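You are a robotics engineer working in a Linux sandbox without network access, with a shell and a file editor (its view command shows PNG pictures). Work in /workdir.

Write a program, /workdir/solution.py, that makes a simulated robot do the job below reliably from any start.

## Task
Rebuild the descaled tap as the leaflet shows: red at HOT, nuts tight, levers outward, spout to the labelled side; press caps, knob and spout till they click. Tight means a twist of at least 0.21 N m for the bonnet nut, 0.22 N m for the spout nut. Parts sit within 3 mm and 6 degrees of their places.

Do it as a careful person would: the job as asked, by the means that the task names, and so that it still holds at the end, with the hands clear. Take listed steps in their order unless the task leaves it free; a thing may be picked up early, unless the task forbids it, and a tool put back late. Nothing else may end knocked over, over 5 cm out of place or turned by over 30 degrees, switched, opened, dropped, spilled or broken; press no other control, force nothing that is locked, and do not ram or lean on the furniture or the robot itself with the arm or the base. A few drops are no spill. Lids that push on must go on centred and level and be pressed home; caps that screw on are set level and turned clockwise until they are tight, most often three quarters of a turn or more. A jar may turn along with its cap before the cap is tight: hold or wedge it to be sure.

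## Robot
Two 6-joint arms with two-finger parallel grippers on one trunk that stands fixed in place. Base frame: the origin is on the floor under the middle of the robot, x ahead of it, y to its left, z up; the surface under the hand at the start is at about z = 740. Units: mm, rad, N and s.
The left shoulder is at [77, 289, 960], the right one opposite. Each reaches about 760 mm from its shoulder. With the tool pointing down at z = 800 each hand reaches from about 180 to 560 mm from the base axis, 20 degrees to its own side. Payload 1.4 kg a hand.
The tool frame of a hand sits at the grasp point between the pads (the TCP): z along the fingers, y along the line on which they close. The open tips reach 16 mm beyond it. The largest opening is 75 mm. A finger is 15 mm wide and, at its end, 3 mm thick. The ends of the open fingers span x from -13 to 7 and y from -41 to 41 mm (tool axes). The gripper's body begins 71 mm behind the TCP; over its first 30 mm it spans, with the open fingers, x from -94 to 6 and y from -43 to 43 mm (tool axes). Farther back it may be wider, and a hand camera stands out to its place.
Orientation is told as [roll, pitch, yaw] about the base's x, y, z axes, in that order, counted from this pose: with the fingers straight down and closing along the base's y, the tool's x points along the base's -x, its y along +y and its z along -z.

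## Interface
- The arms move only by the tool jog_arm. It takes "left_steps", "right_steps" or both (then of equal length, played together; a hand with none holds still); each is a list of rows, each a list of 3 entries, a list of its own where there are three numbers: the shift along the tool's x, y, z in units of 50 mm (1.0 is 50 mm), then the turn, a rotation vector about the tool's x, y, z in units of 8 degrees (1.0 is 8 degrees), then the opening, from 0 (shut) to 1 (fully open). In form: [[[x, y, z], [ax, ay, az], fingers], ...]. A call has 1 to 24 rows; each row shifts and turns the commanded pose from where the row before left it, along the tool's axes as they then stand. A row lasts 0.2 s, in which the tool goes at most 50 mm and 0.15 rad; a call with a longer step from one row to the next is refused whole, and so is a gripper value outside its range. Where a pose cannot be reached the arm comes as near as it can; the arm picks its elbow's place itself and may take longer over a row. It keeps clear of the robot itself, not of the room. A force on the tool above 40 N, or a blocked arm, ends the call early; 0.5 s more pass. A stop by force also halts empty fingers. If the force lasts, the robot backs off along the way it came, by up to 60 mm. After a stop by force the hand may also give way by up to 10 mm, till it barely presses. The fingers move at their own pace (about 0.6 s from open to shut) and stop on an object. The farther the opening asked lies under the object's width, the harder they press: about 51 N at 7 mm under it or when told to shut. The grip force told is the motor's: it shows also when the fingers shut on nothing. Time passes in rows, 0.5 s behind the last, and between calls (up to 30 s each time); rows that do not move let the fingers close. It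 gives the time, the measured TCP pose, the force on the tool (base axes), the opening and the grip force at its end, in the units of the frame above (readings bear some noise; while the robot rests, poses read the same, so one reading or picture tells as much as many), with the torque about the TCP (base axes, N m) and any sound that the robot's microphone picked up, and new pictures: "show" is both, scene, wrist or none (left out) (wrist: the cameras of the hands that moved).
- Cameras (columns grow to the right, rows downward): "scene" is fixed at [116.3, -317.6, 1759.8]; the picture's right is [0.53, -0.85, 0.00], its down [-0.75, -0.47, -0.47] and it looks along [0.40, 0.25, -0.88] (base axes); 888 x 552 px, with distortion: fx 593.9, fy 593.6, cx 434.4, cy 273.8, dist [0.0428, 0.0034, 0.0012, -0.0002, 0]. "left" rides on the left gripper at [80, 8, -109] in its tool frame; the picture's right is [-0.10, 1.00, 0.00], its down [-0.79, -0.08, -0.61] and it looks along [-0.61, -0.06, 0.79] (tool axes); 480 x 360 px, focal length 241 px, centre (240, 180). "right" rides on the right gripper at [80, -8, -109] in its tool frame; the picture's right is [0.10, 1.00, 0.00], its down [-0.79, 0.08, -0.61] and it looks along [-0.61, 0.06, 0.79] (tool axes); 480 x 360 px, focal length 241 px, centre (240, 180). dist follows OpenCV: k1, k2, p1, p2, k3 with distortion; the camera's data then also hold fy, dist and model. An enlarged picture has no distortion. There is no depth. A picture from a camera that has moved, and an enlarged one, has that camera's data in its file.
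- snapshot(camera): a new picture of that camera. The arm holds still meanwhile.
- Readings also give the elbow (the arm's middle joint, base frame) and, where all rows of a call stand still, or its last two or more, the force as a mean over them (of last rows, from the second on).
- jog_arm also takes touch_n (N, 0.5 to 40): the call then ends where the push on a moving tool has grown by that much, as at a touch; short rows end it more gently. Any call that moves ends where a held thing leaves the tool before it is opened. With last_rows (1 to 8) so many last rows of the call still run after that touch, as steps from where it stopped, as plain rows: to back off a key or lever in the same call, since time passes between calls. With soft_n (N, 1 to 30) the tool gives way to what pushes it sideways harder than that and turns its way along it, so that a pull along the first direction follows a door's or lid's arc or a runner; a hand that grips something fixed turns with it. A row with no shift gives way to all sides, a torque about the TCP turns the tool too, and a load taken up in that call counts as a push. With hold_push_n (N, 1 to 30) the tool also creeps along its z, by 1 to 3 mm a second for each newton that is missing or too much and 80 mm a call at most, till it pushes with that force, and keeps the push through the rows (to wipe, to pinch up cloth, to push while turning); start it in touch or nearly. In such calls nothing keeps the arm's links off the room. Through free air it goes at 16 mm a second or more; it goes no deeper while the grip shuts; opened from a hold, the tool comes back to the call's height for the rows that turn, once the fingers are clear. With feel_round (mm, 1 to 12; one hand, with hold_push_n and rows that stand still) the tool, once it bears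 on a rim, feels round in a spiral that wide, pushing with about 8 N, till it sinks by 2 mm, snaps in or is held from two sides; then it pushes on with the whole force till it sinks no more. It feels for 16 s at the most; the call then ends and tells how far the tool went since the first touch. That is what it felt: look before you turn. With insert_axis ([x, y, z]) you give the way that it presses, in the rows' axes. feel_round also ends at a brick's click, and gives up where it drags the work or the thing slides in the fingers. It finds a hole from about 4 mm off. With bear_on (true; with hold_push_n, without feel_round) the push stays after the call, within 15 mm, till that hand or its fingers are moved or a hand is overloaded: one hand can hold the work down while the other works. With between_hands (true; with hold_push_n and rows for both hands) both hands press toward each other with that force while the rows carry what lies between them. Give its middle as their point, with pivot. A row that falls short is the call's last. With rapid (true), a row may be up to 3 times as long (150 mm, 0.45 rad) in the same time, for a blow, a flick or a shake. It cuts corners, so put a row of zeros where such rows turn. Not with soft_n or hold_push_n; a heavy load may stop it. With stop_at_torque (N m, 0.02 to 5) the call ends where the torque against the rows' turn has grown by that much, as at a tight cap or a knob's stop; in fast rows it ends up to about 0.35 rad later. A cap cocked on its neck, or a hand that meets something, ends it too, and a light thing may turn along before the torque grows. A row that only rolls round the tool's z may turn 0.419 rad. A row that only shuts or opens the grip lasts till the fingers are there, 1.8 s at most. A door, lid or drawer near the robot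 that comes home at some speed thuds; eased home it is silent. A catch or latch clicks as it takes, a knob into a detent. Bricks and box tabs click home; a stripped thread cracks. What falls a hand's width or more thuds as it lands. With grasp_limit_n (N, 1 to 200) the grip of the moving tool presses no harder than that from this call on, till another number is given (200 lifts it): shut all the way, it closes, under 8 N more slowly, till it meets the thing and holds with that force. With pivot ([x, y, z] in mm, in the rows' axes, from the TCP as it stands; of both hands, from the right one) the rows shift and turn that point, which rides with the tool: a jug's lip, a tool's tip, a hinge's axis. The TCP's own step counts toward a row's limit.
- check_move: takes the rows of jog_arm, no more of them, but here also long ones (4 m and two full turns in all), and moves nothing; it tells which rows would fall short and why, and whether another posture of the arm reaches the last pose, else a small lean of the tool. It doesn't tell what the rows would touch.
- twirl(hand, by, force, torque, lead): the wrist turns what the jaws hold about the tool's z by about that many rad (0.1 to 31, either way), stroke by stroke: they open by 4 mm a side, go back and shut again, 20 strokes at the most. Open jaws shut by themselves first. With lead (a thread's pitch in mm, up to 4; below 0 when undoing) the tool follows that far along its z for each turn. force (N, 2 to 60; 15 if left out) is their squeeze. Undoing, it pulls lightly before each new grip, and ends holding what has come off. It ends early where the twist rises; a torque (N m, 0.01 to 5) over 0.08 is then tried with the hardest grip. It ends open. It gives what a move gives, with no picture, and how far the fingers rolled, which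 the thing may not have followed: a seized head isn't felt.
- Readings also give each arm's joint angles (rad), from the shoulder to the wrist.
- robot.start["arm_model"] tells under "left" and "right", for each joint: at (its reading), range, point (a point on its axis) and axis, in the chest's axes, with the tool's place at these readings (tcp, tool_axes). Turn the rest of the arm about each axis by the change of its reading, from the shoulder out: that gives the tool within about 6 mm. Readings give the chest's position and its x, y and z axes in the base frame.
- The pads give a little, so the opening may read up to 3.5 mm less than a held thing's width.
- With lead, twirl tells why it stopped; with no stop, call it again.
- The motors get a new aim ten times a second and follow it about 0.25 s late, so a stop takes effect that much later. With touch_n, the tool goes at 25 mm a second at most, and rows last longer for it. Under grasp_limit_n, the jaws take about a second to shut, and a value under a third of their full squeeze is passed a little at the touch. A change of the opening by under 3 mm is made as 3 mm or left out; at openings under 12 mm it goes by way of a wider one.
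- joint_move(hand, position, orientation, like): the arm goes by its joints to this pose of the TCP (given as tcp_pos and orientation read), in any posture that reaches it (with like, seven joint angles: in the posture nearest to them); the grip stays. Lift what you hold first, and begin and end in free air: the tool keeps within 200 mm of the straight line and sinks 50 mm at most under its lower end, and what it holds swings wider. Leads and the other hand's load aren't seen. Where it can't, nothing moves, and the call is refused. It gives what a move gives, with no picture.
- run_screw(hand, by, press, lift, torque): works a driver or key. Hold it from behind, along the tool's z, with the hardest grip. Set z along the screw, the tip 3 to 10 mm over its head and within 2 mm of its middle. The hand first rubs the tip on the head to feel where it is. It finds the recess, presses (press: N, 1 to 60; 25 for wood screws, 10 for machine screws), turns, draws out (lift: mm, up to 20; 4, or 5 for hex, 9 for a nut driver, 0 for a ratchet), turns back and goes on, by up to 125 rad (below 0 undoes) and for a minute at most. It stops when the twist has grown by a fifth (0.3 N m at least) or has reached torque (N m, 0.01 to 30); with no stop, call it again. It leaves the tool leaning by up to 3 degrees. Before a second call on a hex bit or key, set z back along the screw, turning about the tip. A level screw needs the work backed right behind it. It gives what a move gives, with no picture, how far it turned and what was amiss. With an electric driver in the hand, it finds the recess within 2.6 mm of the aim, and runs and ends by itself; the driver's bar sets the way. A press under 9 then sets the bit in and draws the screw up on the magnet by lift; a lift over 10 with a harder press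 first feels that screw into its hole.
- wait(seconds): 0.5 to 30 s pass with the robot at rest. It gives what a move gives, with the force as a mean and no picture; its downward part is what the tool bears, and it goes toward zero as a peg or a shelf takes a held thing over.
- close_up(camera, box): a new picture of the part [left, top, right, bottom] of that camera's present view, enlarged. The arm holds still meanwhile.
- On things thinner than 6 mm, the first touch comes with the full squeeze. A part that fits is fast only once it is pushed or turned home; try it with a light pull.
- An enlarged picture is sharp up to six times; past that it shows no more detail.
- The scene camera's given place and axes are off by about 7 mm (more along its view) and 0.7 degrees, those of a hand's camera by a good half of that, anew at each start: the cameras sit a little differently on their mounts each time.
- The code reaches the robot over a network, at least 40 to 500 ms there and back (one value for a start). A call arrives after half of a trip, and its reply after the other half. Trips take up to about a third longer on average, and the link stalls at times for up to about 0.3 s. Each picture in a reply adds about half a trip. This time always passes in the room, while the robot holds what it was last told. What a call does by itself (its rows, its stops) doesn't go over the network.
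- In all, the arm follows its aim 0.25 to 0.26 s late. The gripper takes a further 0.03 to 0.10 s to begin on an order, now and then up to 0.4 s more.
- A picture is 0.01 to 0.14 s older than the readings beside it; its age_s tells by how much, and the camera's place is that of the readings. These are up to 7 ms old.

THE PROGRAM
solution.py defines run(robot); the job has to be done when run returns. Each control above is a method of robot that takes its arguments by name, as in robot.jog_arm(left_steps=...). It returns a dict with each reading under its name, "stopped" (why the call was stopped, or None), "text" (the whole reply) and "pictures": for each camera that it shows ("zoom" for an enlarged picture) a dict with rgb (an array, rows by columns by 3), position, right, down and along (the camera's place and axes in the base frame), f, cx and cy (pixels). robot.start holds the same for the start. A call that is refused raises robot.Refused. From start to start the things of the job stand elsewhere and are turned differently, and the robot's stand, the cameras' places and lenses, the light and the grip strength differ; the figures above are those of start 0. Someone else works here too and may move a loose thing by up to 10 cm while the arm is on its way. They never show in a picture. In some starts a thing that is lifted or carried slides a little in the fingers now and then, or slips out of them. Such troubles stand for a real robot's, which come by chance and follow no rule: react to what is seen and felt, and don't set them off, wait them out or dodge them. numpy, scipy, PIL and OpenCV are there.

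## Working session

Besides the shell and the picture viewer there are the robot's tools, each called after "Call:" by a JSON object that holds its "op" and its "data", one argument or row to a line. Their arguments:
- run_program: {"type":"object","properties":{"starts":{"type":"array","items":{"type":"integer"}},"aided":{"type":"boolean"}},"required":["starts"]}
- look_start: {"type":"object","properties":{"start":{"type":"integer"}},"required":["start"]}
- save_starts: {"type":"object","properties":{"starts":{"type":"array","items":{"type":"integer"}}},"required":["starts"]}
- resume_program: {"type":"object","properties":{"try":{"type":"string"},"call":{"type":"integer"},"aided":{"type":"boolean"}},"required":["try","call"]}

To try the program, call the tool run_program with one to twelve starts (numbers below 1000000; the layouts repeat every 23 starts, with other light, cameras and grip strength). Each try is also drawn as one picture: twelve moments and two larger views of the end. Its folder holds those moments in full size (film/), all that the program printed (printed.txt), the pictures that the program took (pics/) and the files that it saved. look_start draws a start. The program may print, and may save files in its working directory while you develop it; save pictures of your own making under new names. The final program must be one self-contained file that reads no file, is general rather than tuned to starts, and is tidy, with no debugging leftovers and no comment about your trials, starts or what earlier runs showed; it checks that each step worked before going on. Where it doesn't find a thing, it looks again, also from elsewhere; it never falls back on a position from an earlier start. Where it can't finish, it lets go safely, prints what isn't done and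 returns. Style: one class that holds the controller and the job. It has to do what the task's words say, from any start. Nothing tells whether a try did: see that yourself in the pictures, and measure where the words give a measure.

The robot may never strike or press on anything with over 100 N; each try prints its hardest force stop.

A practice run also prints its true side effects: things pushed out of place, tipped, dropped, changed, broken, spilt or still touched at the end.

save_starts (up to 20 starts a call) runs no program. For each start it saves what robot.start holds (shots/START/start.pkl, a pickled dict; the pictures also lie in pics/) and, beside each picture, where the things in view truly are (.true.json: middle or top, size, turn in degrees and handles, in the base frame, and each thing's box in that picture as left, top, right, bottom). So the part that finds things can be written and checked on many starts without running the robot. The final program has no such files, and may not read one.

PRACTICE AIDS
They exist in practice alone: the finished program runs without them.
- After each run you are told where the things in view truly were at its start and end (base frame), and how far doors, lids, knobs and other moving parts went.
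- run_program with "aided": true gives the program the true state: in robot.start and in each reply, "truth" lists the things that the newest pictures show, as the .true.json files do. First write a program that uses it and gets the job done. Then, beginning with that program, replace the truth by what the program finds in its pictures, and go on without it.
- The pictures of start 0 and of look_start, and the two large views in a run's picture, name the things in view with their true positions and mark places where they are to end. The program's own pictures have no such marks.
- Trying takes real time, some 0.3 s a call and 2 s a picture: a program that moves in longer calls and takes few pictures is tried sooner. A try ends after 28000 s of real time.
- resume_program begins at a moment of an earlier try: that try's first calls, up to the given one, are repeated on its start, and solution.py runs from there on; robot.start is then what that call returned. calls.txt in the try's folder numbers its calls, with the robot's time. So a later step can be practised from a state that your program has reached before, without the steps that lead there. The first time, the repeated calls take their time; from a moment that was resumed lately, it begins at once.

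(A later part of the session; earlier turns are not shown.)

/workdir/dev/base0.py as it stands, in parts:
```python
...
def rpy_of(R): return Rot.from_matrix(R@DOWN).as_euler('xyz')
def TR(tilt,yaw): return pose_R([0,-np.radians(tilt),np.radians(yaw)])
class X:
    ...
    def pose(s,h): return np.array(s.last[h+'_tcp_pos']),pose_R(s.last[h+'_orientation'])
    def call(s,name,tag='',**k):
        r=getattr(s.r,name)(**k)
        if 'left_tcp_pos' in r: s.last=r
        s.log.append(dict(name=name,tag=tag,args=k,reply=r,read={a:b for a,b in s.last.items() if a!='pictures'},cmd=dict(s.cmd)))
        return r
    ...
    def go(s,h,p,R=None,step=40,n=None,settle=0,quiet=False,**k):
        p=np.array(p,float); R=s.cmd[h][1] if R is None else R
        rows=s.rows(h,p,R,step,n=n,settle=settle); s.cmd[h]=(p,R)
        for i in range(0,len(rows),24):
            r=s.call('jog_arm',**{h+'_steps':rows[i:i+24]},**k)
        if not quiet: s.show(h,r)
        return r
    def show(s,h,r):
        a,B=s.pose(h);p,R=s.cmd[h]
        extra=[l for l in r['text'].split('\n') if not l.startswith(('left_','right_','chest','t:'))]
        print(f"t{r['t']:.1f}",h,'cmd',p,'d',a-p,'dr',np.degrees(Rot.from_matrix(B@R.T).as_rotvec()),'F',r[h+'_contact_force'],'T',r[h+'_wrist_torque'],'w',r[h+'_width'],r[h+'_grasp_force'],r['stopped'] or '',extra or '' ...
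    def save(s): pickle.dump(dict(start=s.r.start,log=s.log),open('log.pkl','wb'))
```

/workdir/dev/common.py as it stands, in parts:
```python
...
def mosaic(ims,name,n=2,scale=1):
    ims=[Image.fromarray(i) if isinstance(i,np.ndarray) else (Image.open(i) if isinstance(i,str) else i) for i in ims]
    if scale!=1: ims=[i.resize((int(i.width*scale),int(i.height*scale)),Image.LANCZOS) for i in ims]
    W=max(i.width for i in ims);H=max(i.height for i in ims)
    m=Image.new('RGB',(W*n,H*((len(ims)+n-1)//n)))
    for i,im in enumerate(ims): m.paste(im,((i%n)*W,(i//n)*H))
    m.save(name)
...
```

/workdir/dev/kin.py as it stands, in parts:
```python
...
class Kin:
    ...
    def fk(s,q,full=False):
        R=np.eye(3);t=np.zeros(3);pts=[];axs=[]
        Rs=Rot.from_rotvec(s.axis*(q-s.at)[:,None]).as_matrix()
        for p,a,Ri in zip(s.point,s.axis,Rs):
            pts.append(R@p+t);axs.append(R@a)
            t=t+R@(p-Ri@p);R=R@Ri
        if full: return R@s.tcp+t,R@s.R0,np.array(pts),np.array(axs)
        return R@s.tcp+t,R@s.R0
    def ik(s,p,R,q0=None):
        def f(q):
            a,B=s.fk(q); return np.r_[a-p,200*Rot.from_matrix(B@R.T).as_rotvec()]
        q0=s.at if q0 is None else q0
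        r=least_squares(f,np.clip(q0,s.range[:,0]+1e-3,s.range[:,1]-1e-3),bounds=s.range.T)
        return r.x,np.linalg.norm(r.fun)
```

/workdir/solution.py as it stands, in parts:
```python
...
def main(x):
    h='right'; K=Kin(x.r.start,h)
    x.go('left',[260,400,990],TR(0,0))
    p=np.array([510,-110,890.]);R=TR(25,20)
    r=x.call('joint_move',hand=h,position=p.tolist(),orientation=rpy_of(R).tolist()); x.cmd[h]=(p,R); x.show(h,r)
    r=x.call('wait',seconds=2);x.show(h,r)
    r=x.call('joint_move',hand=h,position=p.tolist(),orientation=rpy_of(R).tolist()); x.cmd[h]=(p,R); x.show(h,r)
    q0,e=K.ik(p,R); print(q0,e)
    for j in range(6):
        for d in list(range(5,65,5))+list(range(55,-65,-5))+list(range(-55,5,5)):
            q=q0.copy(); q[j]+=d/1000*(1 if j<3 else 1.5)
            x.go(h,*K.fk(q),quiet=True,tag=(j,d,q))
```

View /workdir/m.png

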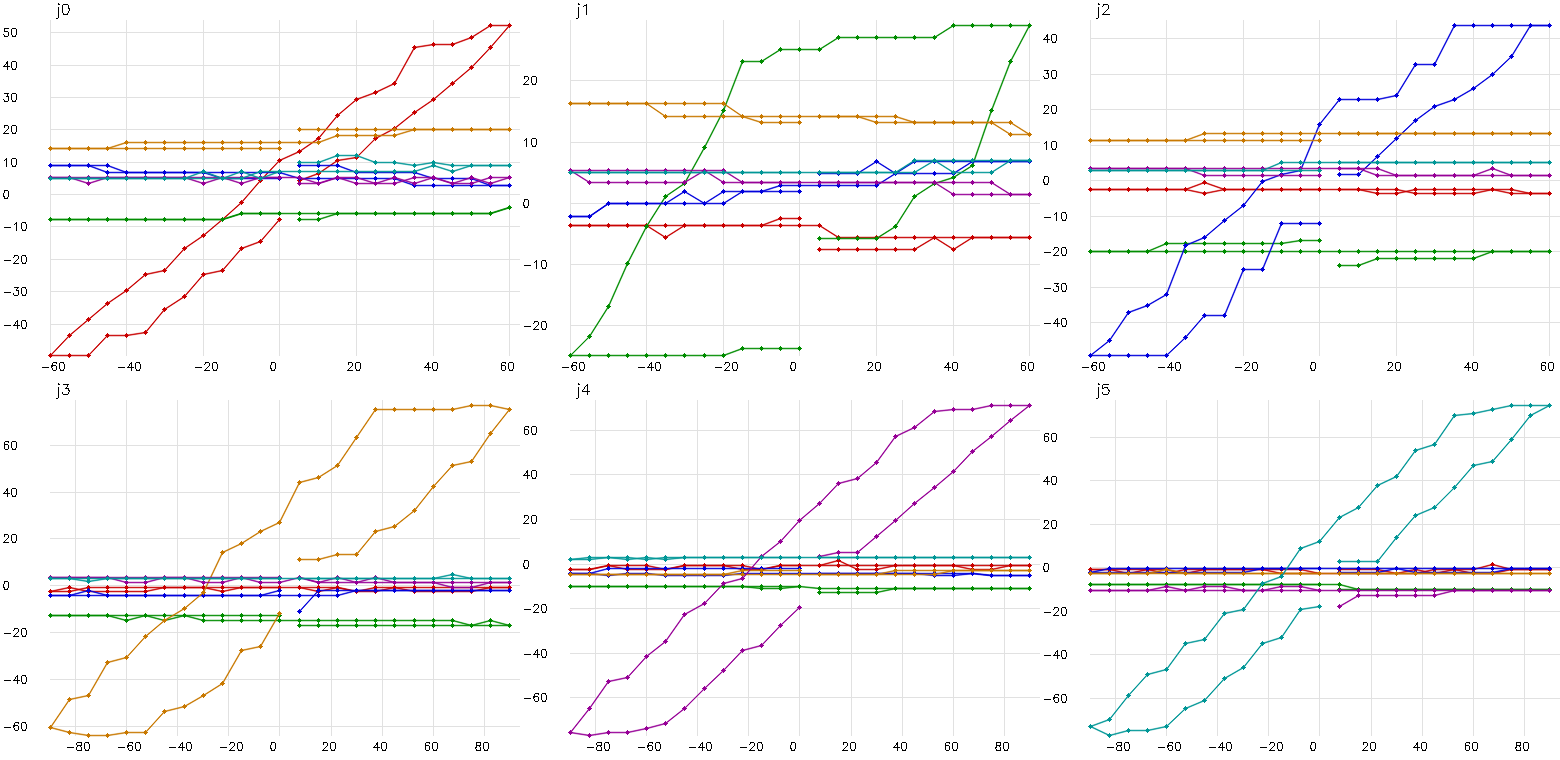

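```bash
cd /workdir && cat dev/base0.py dev/kin.py > solution.py; cat >> solution.py <<'EOF'
def run(robot):
    x=X(robot)
    try: main(x)
    finally: x.save()
def path(x,h,K,qs,**k):
    rows=[]
    for q in qs:
        p,R=K.fk(q); rows+=x.rows(h,p,R,n=1); x.cmd[h]=(p,R)
    return x.call('jog_arm',**{h+'_steps':rows},**k)
def getq(x,h,K):
    qj=np.array(x.last[h+'_joint angles'])[[0,1,3,4,5,6]]; p,R=x.pose(h)
    def f(q):
        a,B=K.fk(q); return np.r_[(a-p)/0.1,Rot.from_matrix(B@R.T).as_rotvec()/0.0005,(q-qj)/0.002]
    return least_squares(f,qj).x
def main(x):
    h='right'; K=Kin(x.r.start,h)
    x.go('left',[260,400,990],TR(0,0))
    p=np.array([510,-110,890.]);R=TR(25,20)
    r=x.call('joint_move',hand=h,position=p.tolist(),orientation=rpy_of(R).tolist()); x.cmd[h]=(p,R)
    r=x.call('wait',seconds=2);x.show(h,r)
    q0,e=K.ik(p,R)
    D=np.array([9,35,13,25,19,17])/1000
    for j in range(6):
        for a in (0.8,1.1,1.4,1.7,2.0,2.5):
            for sg in (1,1,1,-1,-1,-1):
                q=getq(x,h,K); qq=q.copy(); qq[j]+=sg*a*D[j]
                path(x,h,K,[qq,q],tag=('pulse',j,sg*a,q))
                x.log[-1]['q1']=getq(x,h,K)
    rng=np.random.default_rng(0)
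    for amp in (np.linspace(1.8,0.7,10),np.linspace(2.4,0.8,20),np.repeat(np.linspace(1.7,0.6,11),2)):
      for i in range(12):
        q=q0+rng.normal(size=6)*0.015
        sg=(-1)**np.arange(len(amp)) if len(amp)<22 else np.repeat((-1)**np.arange(11),2)
        path(x,h,K,[q]+[q+D*a*s*np.array([1,1,-1,1,1,1]) for a,s in zip(amp,sg)]+[q],tag=('dither',len(amp),q),rapid=True)
        x.log[-1]['q1']=getq(x,h,K)
        print(len(amp),(getq(x,h,K)-q)*1000,x.pose(h)[0]-x.cmd[h][0])
EOF

```

```text
(no output)
```

Call:
{"op": "run_program", "data": {
  "starts": [4]
}}

```text
start 4: the program crashed; ended at 86 s after 71 calls; force stops 0; side effects: none; picture: runs/005_start4/film.png
truly, at the start (base frame, mm): trim ring middle [406.0, -224.0, 744.0], turned -99.0 degrees; trim ring middle [378.0, -322.0, 744.0], turned -89.0 degrees; trim ring middle [421.0, -468.0, 744.0], turned -68.0 degrees; seat washer middle [407.0, 106.0, 745.0], turned -110.0 degrees; red cartridge middle [585.0, 220.0, 791.0], turned -90.0 degrees; valve bell middle [456.0, -318.0, 761.0], turned -94.0 degrees; tap lever middle [654.0, -234.0, 746.0], turned -107.0 degrees; seat washer middle [395.0, 159.0, 745.0], turned -57.0 degrees; blue cartridge middle [585.0, 275.0, 791.0], turned -90.0 degrees; valve bell middle [466.0, -394.0, 761.0], turned -99.0 degrees; tap lever middle [647.0, -447.0, 746.0], turned -127.0 degrees; spout seal middle [421.0, 46.0, 745.0], turned -59.0 degrees; lift rod middle [585.0, 165.0, 785.0], turned -90.0 degrees; bonnet nut middle [490.0, 169.0, 747.0], turned -106.0 degrees; red index cap middle [553.0, -404.0, 746.0], turned -92.0 degrees; bonnet nut middle [437.0, 271.0, 747.0], turned -120.0 degrees
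truly, at the end (base frame, mm): trim ring middle [406.0, -224.0, 744.0], turned -99.0 degrees; trim ring middle [378.0, -322.0, 744.0], turned -89.0 degrees; trim ring middle [421.0, -468.0, 744.0], turned -68.0 degrees; seat washer middle [407.0, 106.0, 745.0], turned -110.0 degrees; red cartridge middle [585.0, 220.0, 791.0], turned -90.0 degrees; valve bell middle [456.0, -318.0, 761.0], turned -94.0 degrees; tap lever middle [654.0, -234.0, 746.0], turned -107.0 degrees; seat washer middle [395.0, 159.0, 745.0], turned -57.0 degrees; blue cartridge middle [585.0, 275.0, 791.0], turned -90.0 degrees; valve bell middle [466.0, -394.0, 761.0], turned -99.0 degrees; tap lever middle [647.0, -447.0, 746.0], turned -127.0 degrees; spout seal middle [421.0, 46.0, 745.0], turned -59.0 degrees; lift rod middle [585.0, 165.0, 785.0], turned -90.0 degrees; bonnet nut middle [490.0, 169.0, 747.0], turned -106.0 degrees; red index cap middle [553.0, -404.0, 746.0], turned -92.0 degrees; bonnet nut middle [437.0, 271.0, 747.0], turned -120.0 degrees
t2.1 left cmd [260. 400. 990.] d [-1.5 -2.9  0.8] dr [0.91 0.42 2.29] F [-2.1, -1.0, -1.0] T [0.0, -0.01, 0.05] w 75.1 0.0  ["left joints allow a turn about the tool's z of: [1.745, -2.618]"]
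t6.1 right cmd [ 510. -110.  890.] d [-6.3 -1.7 -0.7] dr [-0.39  1.1  -0.52] F [-1.3, 0.5, -0.3] T [-0.01, 0.05, -0.05] w 75.1 0.1  
Traceback (most recent call last):
  File "solution.py", line 66, in run
    try: main(x)
         ~~~~^^^
  File "solution.py", line 90, in main
    path(x,h,K,[qq,q],tag=('pulse',j,sg*a,q))
    ~~~~^^^^^^^^^^^^^^^^^^^^^^^^^^^^^^^^^^^^^
  File "solution.py", line 72, in path
    return x.call('jog_arm',**{h+'_steps':rows},**k)
           ~~~~~~^^^^^^^^^^^^^^^^^^^^^^^^^^^^^^^^^^^
  File "solution.py", line 14, in call
    r=getattr(s.r,name)(**k)
Refused: row 1 steps farther than a row can; nothing moved
```

```bash
cd /workdir && sed -i "s/tag=('pulse',j,sg\*a,q))/tag=('pulse',j,sg*a,q),rapid=True)/" solution.py
```

```text
(no output)
```

Call:
{"op": "run_program", "data": {
  "starts": [4]
}}

```text
start 4: the program ran to its end; ended at 430 s after 255 calls; force stops 0; side effects: none; picture: runs/006_start4/film.png
truly, at the start (base frame, mm): trim ring middle [406.0, -224.0, 744.0], turned -99.0 degrees; trim ring middle [378.0, -322.0, 744.0], turned -89.0 degrees; trim ring middle [421.0, -468.0, 744.0], turned -68.0 degrees; seat washer middle [407.0, 106.0, 745.0], turned -110.0 degrees; red cartridge middle [585.0, 220.0, 791.0], turned -90.0 degrees; valve bell middle [456.0, -318.0, 761.0], turned -94.0 degrees; tap lever middle [654.0, -234.0, 746.0], turned -107.0 degrees; seat washer middle [395.0, 159.0, 745.0], turned -57.0 degrees; blue cartridge middle [585.0, 275.0, 791.0], turned -90.0 degrees; valve bell middle [466.0, -394.0, 761.0], turned -99.0 degrees; tap lever middle [647.0, -447.0, 746.0], turned -127.0 degrees; spout seal middle [421.0, 46.0, 745.0], turned -59.0 degrees; lift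 rod middle [585.0, 165.0, 785.0], turned -90.0 degrees; bonnet nut middle [490.0, 169.0, 747.0], turned -106.0 degrees; red index cap middle [553.0, -404.0, 746.0], turned -92.0 degrees; bonnet nut middle [437.0, 271.0, 747.0], turned -120.0 degrees
truly, at the end (base frame, mm): trim ring middle [406.0, -224.0, 744.0], turned -99.0 degrees; trim ring middle [378.0, -322.0, 744.0], turned -89.0 degrees; trim ring middle [421.0, -468.0, 744.0], turned -68.0 degrees; seat washer middle [407.0, 106.0, 745.0], turned -110.0 degrees; red cartridge middle [585.0, 220.0, 791.0], turned -90.0 degrees; valve bell middle [456.0, -318.0, 761.0], turned -94.0 degrees; tap lever middle [654.0, -234.0, 746.0], turned -107.0 degrees; seat washer middle [395.0, 159.0, 745.0], turned -57.0 degrees; blue cartridge middle [585.0, 275.0, 791.0], turned -90.0 degrees; valve bell middle [466.0, -394.0, 761.0], turned -99.0 degrees; tap lever middle [647.0, -447.0, 746.0], turned -127.0 degrees; spout seal middle [421.0, 46.0, 745.0], turned -59.0 degrees; lift rod middle [585.0, 165.0, 785.0], turned -90.0 degrees; bonnet nut middle [490.0, 169.0, 747.0], turned -106.0 degrees; red index cap middle [553.0, -404.0, 746.0], turned -92.0 degrees; bonnet nut middle [437.0, 271.0, 747.0], turned -120.0 degrees
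r [0.91 0.42 2.17] F [-2.2, -1.1, -1.1] T [0.01, 0.0, 0.04] w 75.1 0.0  ["left joints allow a turn about the tool's z of: [1.745, -2.618]"]
t6.1 right cmd [ 510. -110.  890.] d [-8.8 -2.8 -0.6] dr [-0.59  1.64 -0.58] F [-1.8, -0.9, -0.7] T [-0.03, 0.08, -0.04] w 75.1 0.0  
10 [-0.33  2.21 20.85  0.35  0.28  6.9 ] [-5.73 -2.34 -7.36]
10 [-3.25 -5.79  9.38  9.5   1.53  1.53] [-3.32 -3.45 -0.78]
10 [ 3.69  8.4   8.16 -4.92  2.16  4.18] [-2.08  0.96 -6.23]
10 [ 1.67 -1.36  4.57 -4.35  3.62  0.95] [-0.25  0.16 -0.52]
10 [ 1.03 12.32  5.3   1.87  1.29  3.54] [-2.71 -0.7  -7.61]
10 [ 1.98 15.11 -1.5  -1.54  1.19  2.19] [-0.6   0.7  -6.52]
10 [-0.58 12.4   9.62 -4.83  7.28 -2.44] [-1.75 -2.46 -8.33]
10 [ 0.44 -0.1   0.17 10.46 -4.7   0.97] [-2.7  -0.08 -0.63]
10 [-1.89 -4.75 17.03 -1.27  9.66  5.3 ] [-2.9  -3.84 -2.89]
10 [ -0.53   5.06  24.49 -18.34   6.33   1.73] [-2.44 -2.32 -8.74]
10 [-1.86  7.   20.66  0.71 -3.13 -1.38] [-5.97 -2.94 -9.58]
10 [-3.01 -3.29 14.84  0.89  0.07 -2.85] [-3.24 -3.23 -3.09]
20 [ -1.51  -7.7   15.64 -10.51   2.8    0.01] [-0.81 -1.67 -0.59]
20 [-3.44 -0.94 16.46 -5.63 -1.38 -2.79] [-2.54 -2.78 -4.22]
20 [ 1.43 -0.93 10.99 -0.56  4.38  0.95] [-2.78 -1.13 -2.85]
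20 [2.96 5.16 0.78 2.39 4.06 3.86] [-1.41  0.43 -2.78]
20 [-0.77  0.57 21.79 -5.44  3.62 -0.62] [-3.96 -2.81 -6.86]
20 [-0.29 -4.86 17.16 -7.93  3.65 -1.41] [-2.13 -1.78 -2.6 ]
20 [-5.91  2.08 21.98  1.25 -1.09 -4.88] [-5.19 -5.11 -7.78]
20 [ 1.8  -4.07 10.73  2.77  2.5   0.94] [-3.32 -0.93 -1.52]
20 [ -2.76  -8.34  26.5  -12.19   2.14   0.73] [-3.06 -3.18 -3.53]
20 [-0.27 -6.48 20.04 -2.96  1.95 -0.25] [-3.98 -2.08 -3.02]
20 [ 0.82 -7.04 24.18 -5.56  1.55  0.63] [-4.76 -1.87 -3.68]
20 [1.3  3.23 9.15 6.91 4.73 1.68] [-4.25 -1.73 -4.59]
22 [ 0.09 -4.86 13.72  1.15  1.57  1.91] [-3.34 -1.58 -2.13]
22 [ 3.29 -2.88 11.66 -1.55  3.06  2.16] [-2.91  0.09 -2.18]
22 [-0.12  4.11  7.69 -8.43  1.63 -0.77] [-0.27 -0.5  -3.86]
22 [ 0.85 -7.8  17.63 -3.53  0.11  1.78] [-3.56 -0.98 -1.55]
22 [ 1.4  -6.65 10.17 -3.58  1.35  8.05] [-1.75  0.1   0.21]
22 [ -1.84 -14.14  29.23  -9.23  -2.25   0.39] [-4.37 -2.47 -1.91]
22 [  1.98  -6.93  20.87 -11.5    2.43   1.93] [-2.7  -0.43 -2.55]
22 [-1.01  1.31 12.32 -8.97 -1.07 -2.87] [-1.29 -1.01 -3.86]
22 [ -2.53  -2.    20.03 -10.16  -0.95  -1.78] [-2.38 -2.3  -4.59]
22 [ -2.72 -13.17  33.32 -11.1   -2.96  -2.52] [-5.03 -3.13 -3.45]
22 [-3.09 -9.56 20.74 -5.54  0.04 -2.24] [-2.88 -3.02 -1.65]
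22 [-0.82 -9.02 26.23 -9.41 -0.14  1.79] [-4.15 -2.08 -3.19]
```

```bash
cd /workdir && cat > /tmp/a.py <<'EOF'
import sys; sys.path.insert(0,'/workdir/dev')
from common import *; from kin import *
np.set_printoptions(precision=1,suppress=True,linewidth=200)
L=pickle.load(open('runs/006_start4/log.pkl','rb'))
for j in range(6):
    E=[e for e in L['log'] if e['tag']!='' and e['tag'][:2]==('pulse',j)]
    d=np.array([e['q1']-e['tag'][3] for e in E])*1000
    print('j',j); print(np.c_[[0.8,1.1,1.4,1.7,2.0,2.5],d[:,j].reshape(6,6),np.abs(np.delete(d,j,1)).max(1).reshape(6,6).max(1)])
print(np.diff([e['reply']['t'] for e in L['log']])[:30])
EOF
python3 /tmp/a.py
```

```text
j 0
[[ 0.8  2.1  1.   1.5 -1.1 -1.1 -1.4  1.9]
 [ 1.1  0.6 -0.1  0.6  0.7  1.1  1.3  1.5]
 [ 1.4  0.6  1.1  0.2 -0.3 -0.4  0.   1. ]
 [ 1.7 -0.1  0.1  0.  -0.7  0.6  0.5  1.2]
 [ 2.  -0.1  0.2 -1.3 -3.  -1.3 -1.1  1.5]
 [ 2.5  0.5  1.5  4.  -0.2 -1.9 -2.1  1.1]]
j 1
[[  0.8   0.    0.3   0.1  -0.4   0.5  -0.    2.3]
 [  1.1   0.1   0.    1.6  -0.2  -1.2   0.7   2.8]
 [  1.4   5.7  10.9   2.7   0.2  -0.2  -0.3   1.7]
 [  1.7  11.1   1.2   8.3  -0.4   0.1   0.2   2.9]
 [  2.   18.5   4.5  12.8 -14.8  -7.6  -6.8   5.8]
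 [  2.5  21.9   6.3  19.7 -13.6  -3.5  -8.2  27.3]]
j 2
[[ 0.8 -1.7  1.7  0.2 -0.8 -0.1  0.2  2.3]
 [ 1.1  0.   0.3  0.7 -0.2  0.3 -0.6  1.2]
 [ 1.4  1.5  2.3  1.5  0.1 -2.3 -2.4  1.6]
 [ 1.7  0.1  1.4  0.5 -1.2 -7.6 -1.2  2.8]
 [ 2.   0.4  2.5 -0.5 -1.1 -5.4 -5.5  2. ]
 [ 2.5  7.4  5.4 12.5 -2.6  0.5  0.   1.6]]
j 3
[[  0.8  -0.8   0.   -0.1   0.1   0.9  -1.1   4. ]
 [  1.1   1.    0.2   2.9   0.5  -0.2  -0.3   2.3]
 [  1.4   1.9   2.3   3.   -1.5   0.5   0.1   1.4]
 [  1.7   6.2   4.6  -0.1  -6.2  -5.1  -3.1   2.5]
 [  2.   12.3   4.9   5.8 -10.9  -3.1  -6.1   3.3]
 [  2.5  17.5   7.4  19.2 -16.6 -10.4 -13.2   2.4]]
j 4
[[ 0.8 -0.1  0.2 -0.2 -0.2  0.   0.   2. ]
 [ 1.1  0.1 -0.1  0.   0.3 -0.  -0.1  1.5]
 [ 1.4 -0.3  0.2 -0.1 -0.  -2.3 -0.1  1.6]
 [ 1.7  2.2  2.   1.1 -3.2 -1.6 -5.2  1.6]
 [ 2.   3.9  3.   4.1 -4.2 -5.  -5.7  1.7]
 [ 2.5  7.   7.7  6.1 -8.  -6.9 -9.2  2.1]]
j 5
[[  0.8   0.4  -0.3   0.9  -0.7   0.2  -1.3   1.9]
 [  1.1   2.1   0.3   0.6   0.5   0.2   0.    1.7]
 [  1.4   2.2   2.1   2.6  -1.4  -0.2  -3.5   1.8]
 [  1.7   4.7   6.2   3.6  -2.1  -1.7  -4.5   2.3]
 [  2.    5.2   6.1   4.7  -4.8  -6.   -5.5   1.5]
 [  2.5  10.9  11.    7.7 -11.9  -5.8  -6.8   1.9]]
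[1.2 2.8 1.2 1.1 1.2 1.2 1.1 1.2 1.2 1.1 1.2 1.2 1.1 1.2 1.2 1.1 1.2 1.2 1.2 1.2 1.2 1.2 1.2 1.1 1.3 1.3 1.2 1.1 1.2 1.2]
```

```bash
cd /workdir && cat dev/base0.py dev/kin.py > solution.py; cat >> solution.py <<'EOF'
def run(robot):
    x=X(robot)
    try: main(x)
    finally: x.save()
def jm(x,h,p,R):
    p=np.array(p,float)
    r=x.call('joint_move',hand=h,position=p.tolist(),orientation=rpy_of(R).tolist()); x.cmd[h]=(p,R)
def proj(c,P):
    d=np.array(P)-c['position']; z=d@c['along']; return np.array([c['cx']+c['f']*(d@c['right'])/z,c['cy']+c['f']*(d@c['down'])/z])
def main(x):
    jm(x,'left',[200,480,990],TR(0,20));jm(x,'right',[170,-520,990],TR(0,-30))
    x.call('wait',seconds=1)
    c=x.call('snapshot',camera='scene')['pictures']['scene']
    T=[(520,-170,790),(520,-100,790),(520,-30,790),(560,110,830),(585,240,790)]+[t['centre'] for t in x.r.start['truth'] if t['name'] not in('lift rod','red cartridge','blue cartridge')]
    for P in T:
        u,v=proj(c,P); u=int(np.clip(u,74,888-74));v=int(np.clip(v,46,552-46))
        x.call('close_up',camera='scene',box=[u-74,v-46,u+74,v+46],tag=P)
    rng=np.random.default_rng(1)
    for h in('right','left'):
        K=Kin(x.r.start,h); n=0
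        jm(x,h,[450,-150 if h=='right' else 50,920],TR(25,20 if h=='right' else -30))
        while n<30:
            if h=='right': p=rng.uniform([450,-260,870],[560,0,920]);R=TR(rng.uniform(0,40),rng.uniform(-25,50))
            else: p=rng.uniform([440,-110,880],[520,-10,930]);R=TR(rng.uniform(15,50),rng.uniform(-60,-15))
            R=R@Rot.from_rotvec([rng.normal()*.07,0,0]).as_matrix()
            q,e=K.ik(p,R)
            if e>0.1 or q[2]<0.55 or (q<K.range[:,0]+.1).any() or (q>K.range[:,1]-.1).any(): continue
            n+=1
            x.go(h,p,R,step=25,settle=4,show='wrist',quiet=True,tag='view')
            if n%5==0: x.call('close_up',camera=h,box=[120,40,360,220])
        for o in (1,0.5,0):
            x.open[h]=o;x.go(h,p,R,settle=4,quiet=True,show='wrist',tag='fingers'); x.call('close_up',camera=h,box=[160,100,320,220],tag='fingers')
        x.open[h]=1
        jm(x,h,[260,-400 if h=='right' else 400,990],TR(0,0))
EOF

```

```text
(no output)
```

Call:
{"op": "run_program", "data": {
  "starts": [4,2,7],
  "aided": true
}}

```text
start 4: the program ran to its end; ended at 198 s after 110 calls; force stops 0; side effects: none; picture: runs/007_start4/film.png
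truly, at the start (base frame, mm): trim ring middle [406.0, -224.0, 744.0], turned -99.0 degrees; trim ring middle [378.0, -322.0, 744.0], turned -89.0 degrees; trim ring middle [421.0, -468.0, 744.0], turned -68.0 degrees; seat washer middle [407.0, 106.0, 745.0], turned -110.0 degrees; red cartridge middle [585.0, 220.0, 791.0], turned -90.0 degrees; valve bell middle [456.0, -318.0, 761.0], turned -94.0 degrees; tap lever middle [654.0, -234.0, 746.0], turned -107.0 degrees; seat washer middle [395.0, 159.0, 745.0], turned -57.0 degrees; blue cartridge middle [585.0, 275.0, 791.0], turned -90.0 degrees; valve bell middle [466.0, -394.0, 761.0], turned -99.0 degrees; tap lever middle [647.0, -447.0, 746.0], turned -127.0 degrees; spout seal middle [421.0, 46.0, 745.0], turned -59.0 degrees; lift rod middle [585.0, 165.0, 785.0], turned -90.0 degrees; bonnet nut middle [490.0, 169.0, 747.0], turned -106.0 degrees; red index cap middle [553.0, -404.0, 746.0], turned -92.0 degrees; bonnet nut middle [437.0, 271.0, 747.0], turned -120.0 degrees
truly, at the end (base frame, mm): trim ring middle [406.0, -224.0, 744.0], turned -99.0 degrees; trim ring middle [378.0, -322.0, 744.0], turned -89.0 degrees; trim ring middle [421.0, -468.0, 744.0], turned -68.0 degrees; seat washer middle [407.0, 106.0, 745.0], turned -110.0 degrees; red cartridge middle [585.0, 220.0, 791.0], turned -90.0 degrees; valve bell middle [456.0, -318.0, 761.0], turned -94.0 degrees; tap lever middle [654.0, -234.0, 746.0], turned -107.0 degrees; seat washer middle [395.0, 159.0, 745.0], turned -57.0 degrees; blue cartridge middle [585.0, 275.0, 791.0], turned -90.0 degrees; valve bell middle [466.0, -394.0, 761.0], turned -99.0 degrees; tap lever middle [647.0, -447.0, 746.0], turned -127.0 degrees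; spout seal middle [421.0, 46.0, 745.0], turned -59.0 degrees; lift rod middle [585.0, 165.0, 785.0], turned -90.0 degrees; bonnet nut middle [490.0, 169.0, 747.0], turned -106.0 degrees; red index cap middle [553.0, -404.0, 746.0], turned -92.0 degrees; bonnet nut middle [437.0, 271.0, 747.0], turned -120.0 degrees

start 2: the program ran to its end; ended at 166 s after 110 calls; force stops 0; side effects: none; picture: runs/007_start2/film.png
truly, at the start (base frame, mm): trim ring middle [372.0, -281.0, 744.0], turned -95.0 degrees; trim ring middle [384.0, -354.0, 744.0], turned -68.0 degrees; trim ring middle [389.0, -428.0, 744.0], turned -91.0 degrees; seat washer middle [360.0, 155.0, 745.0], turned -118.0 degrees; red cartridge middle [585.0, 220.0, 791.0], turned -90.0 degrees; valve bell middle [467.0, -313.0, 761.0], turned -100.0 degrees; tap lever middle [640.0, -301.0, 746.0], turned -110.0 degrees; seat washer middle [365.0, 201.0, 745.0], turned -69.0 degrees; blue cartridge middle [585.0, 275.0, 791.0], turned -90.0 degrees; valve bell middle [474.0, -417.0, 761.0], turned -106.0 degrees; tap lever middle [586.0, -469.0, 746.0], turned -95.0 degrees; spout seal middle [362.0, -52.0, 745.0], turned -80.0 degrees; lift rod middle [585.0, 165.0, 785.0], turned -90.0 degrees; bonnet nut middle [474.0, 178.0, 747.0], turned -80.0 degrees; red index cap middle [582.0, -399.0, 746.0], turned -109.0 degrees; bonnet nut middle [459.0, 291.0, 747.0], turned -118.0 degrees
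truly, at the end (base frame, mm): trim ring middle [372.0, -281.0, 744.0], turned -95.0 degrees; trim ring middle [384.0, -354.0, 744.0], turned -68.0 degrees; trim ring middle [389.0, -428.0, 744.0], turned -91.0 degrees; seat washer middle [360.0, 155.0, 745.0], turned -118.0 degrees; valve bell middle [467.0, -313.0, 761.0], turned -100.0 degrees; tap lever middle [640.0, -301.0, 746.0], turned -110.0 degrees; seat washer middle [365.0, 201.0, 745.0], turned -69.0 degrees; valve bell middle [474.0, -417.0, 761.0], turned -106.0 degrees; tap lever middle [586.0, -469.0, 746.0], turned -95.0 degrees; spout seal middle [362.0, -52.0, 745.0], turned -80.0 degrees; lift rod middle [585.0, 165.0, 785.0], turned -90.0 degrees; bonnet nut middle [474.0, 178.0, 747.0], turned -80.0 degrees; red index cap middle [582.0, -399.0, 746.0], turned -109.0 degrees; bonnet nut middle [459.0, 291.0, 747.0], turned -118.0 degrees; blue index cap middle [533.0, -345.0, 746.0], turned -70.0 degrees; spout nut middle [432.0, -494.0, 760.0], turned -71.0 degrees

start 7: the program ran to its end; ended at 189 s after 110 calls; force stops 0; side effects: none; picture: runs/007_start7/film.png
truly, at the start (base frame, mm): trim ring middle [372.0, -146.0, 744.0], turned -100.0 degrees; trim ring middle [377.0, -278.0, 744.0], turned -93.0 degrees; trim ring middle [364.0, -396.0, 744.0], turned -83.0 degrees; seat washer middle [368.0, 144.0, 745.0], turned -63.0 degrees; red cartridge middle [585.0, 220.0, 791.0], turned -90.0 degrees; valve bell middle [463.0, -280.0, 761.0], turned -93.0 degrees; tap lever middle [581.0, -304.0, 746.0], turned -96.0 degrees; seat washer middle [424.0, 119.0, 745.0], turned -66.0 degrees; blue cartridge middle [585.0, 275.0, 791.0], turned -90.0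 degrees; valve bell middle [470.0, -414.0, 761.0], turned -92.0 degrees; tap lever middle [634.0, -413.0, 746.0], turned -90.0 degrees; spout seal middle [406.0, 22.0, 745.0], turned -77.0 degrees; lift rod middle [585.0, 165.0, 785.0], turned -90.0 degrees; bonnet nut middle [513.0, 203.0, 747.0], turned -105.0 degrees; red index cap middle [520.0, -352.0, 746.0], turned -78.0 degrees; bonnet nut middle [455.0, 233.0, 747.0], turned -81.0 degrees
truly, at the end (base frame, mm): trim ring middle [372.0, -146.0, 744.0], turned -100.0 degrees; trim ring middle [377.0, -278.0, 744.0], turned -93.0 degrees; trim ring middle [364.0, -396.0, 744.0], turned -83.0 degrees; seat washer middle [368.0, 144.0, 745.0], turned -63.0 degrees; red cartridge middle [585.0, 220.0, 791.0], turned -90.0 degrees; valve bell middle [463.0, -280.0, 761.0], turned -93.0 degrees; tap lever middle [581.0, -304.0, 746.0], turned -96.0 degrees; seat washer middle [424.0, 119.0, 745.0], turned -66.0 degrees; blue cartridge middle [585.0, 275.0, 791.0], turned -90.0 degrees; valve bell middle [470.0, -414.0, 761.0], turned -92.0 degrees; tap lever middle [634.0, -413.0, 746.0], turned -90.0 degrees; spout seal middle [406.0, 22.0, 745.0], turned -77.0 degrees; lift rod middle [585.0, 165.0, 785.0], turned -90.0 degrees; bonnet nut middle [513.0, 203.0, 747.0], turned -105.0 degrees; red index cap middle [520.0, -352.0, 746.0], turned -78.0 degrees; bonnet nut middle [455.0, 233.0, 747.0], turned -81.0 degrees
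```

```bash
cd /workdir; cat > /tmp/a.py <<'EOF'
import sys; sys.path.insert(0,'/workdir/dev')
from common import *
L=pickle.load(open('runs/007_start7/log.pkl','rb'))
Z=[e['reply']['pictures']['zoom']['rgb'] for e in L['log'] if e['name']=='close_up' and e['args']['camera']=='scene']
mosaic([Z[i] for i in (1,3,4,9,10,16)],'m1.png',2)
L=pickle.load(open('runs/007_start2/log.pkl','rb'))
Z=[e['reply']['pictures']['zoom']['rgb'] for e in L['log'] if e['name']=='close_up' and e['args']['camera']=='scene']
mosaic([Z[i] for i in (0,3,12,13)],'m2.png',2)
EOF
python3 /tmp/a.py
```

```text
(no output)
```

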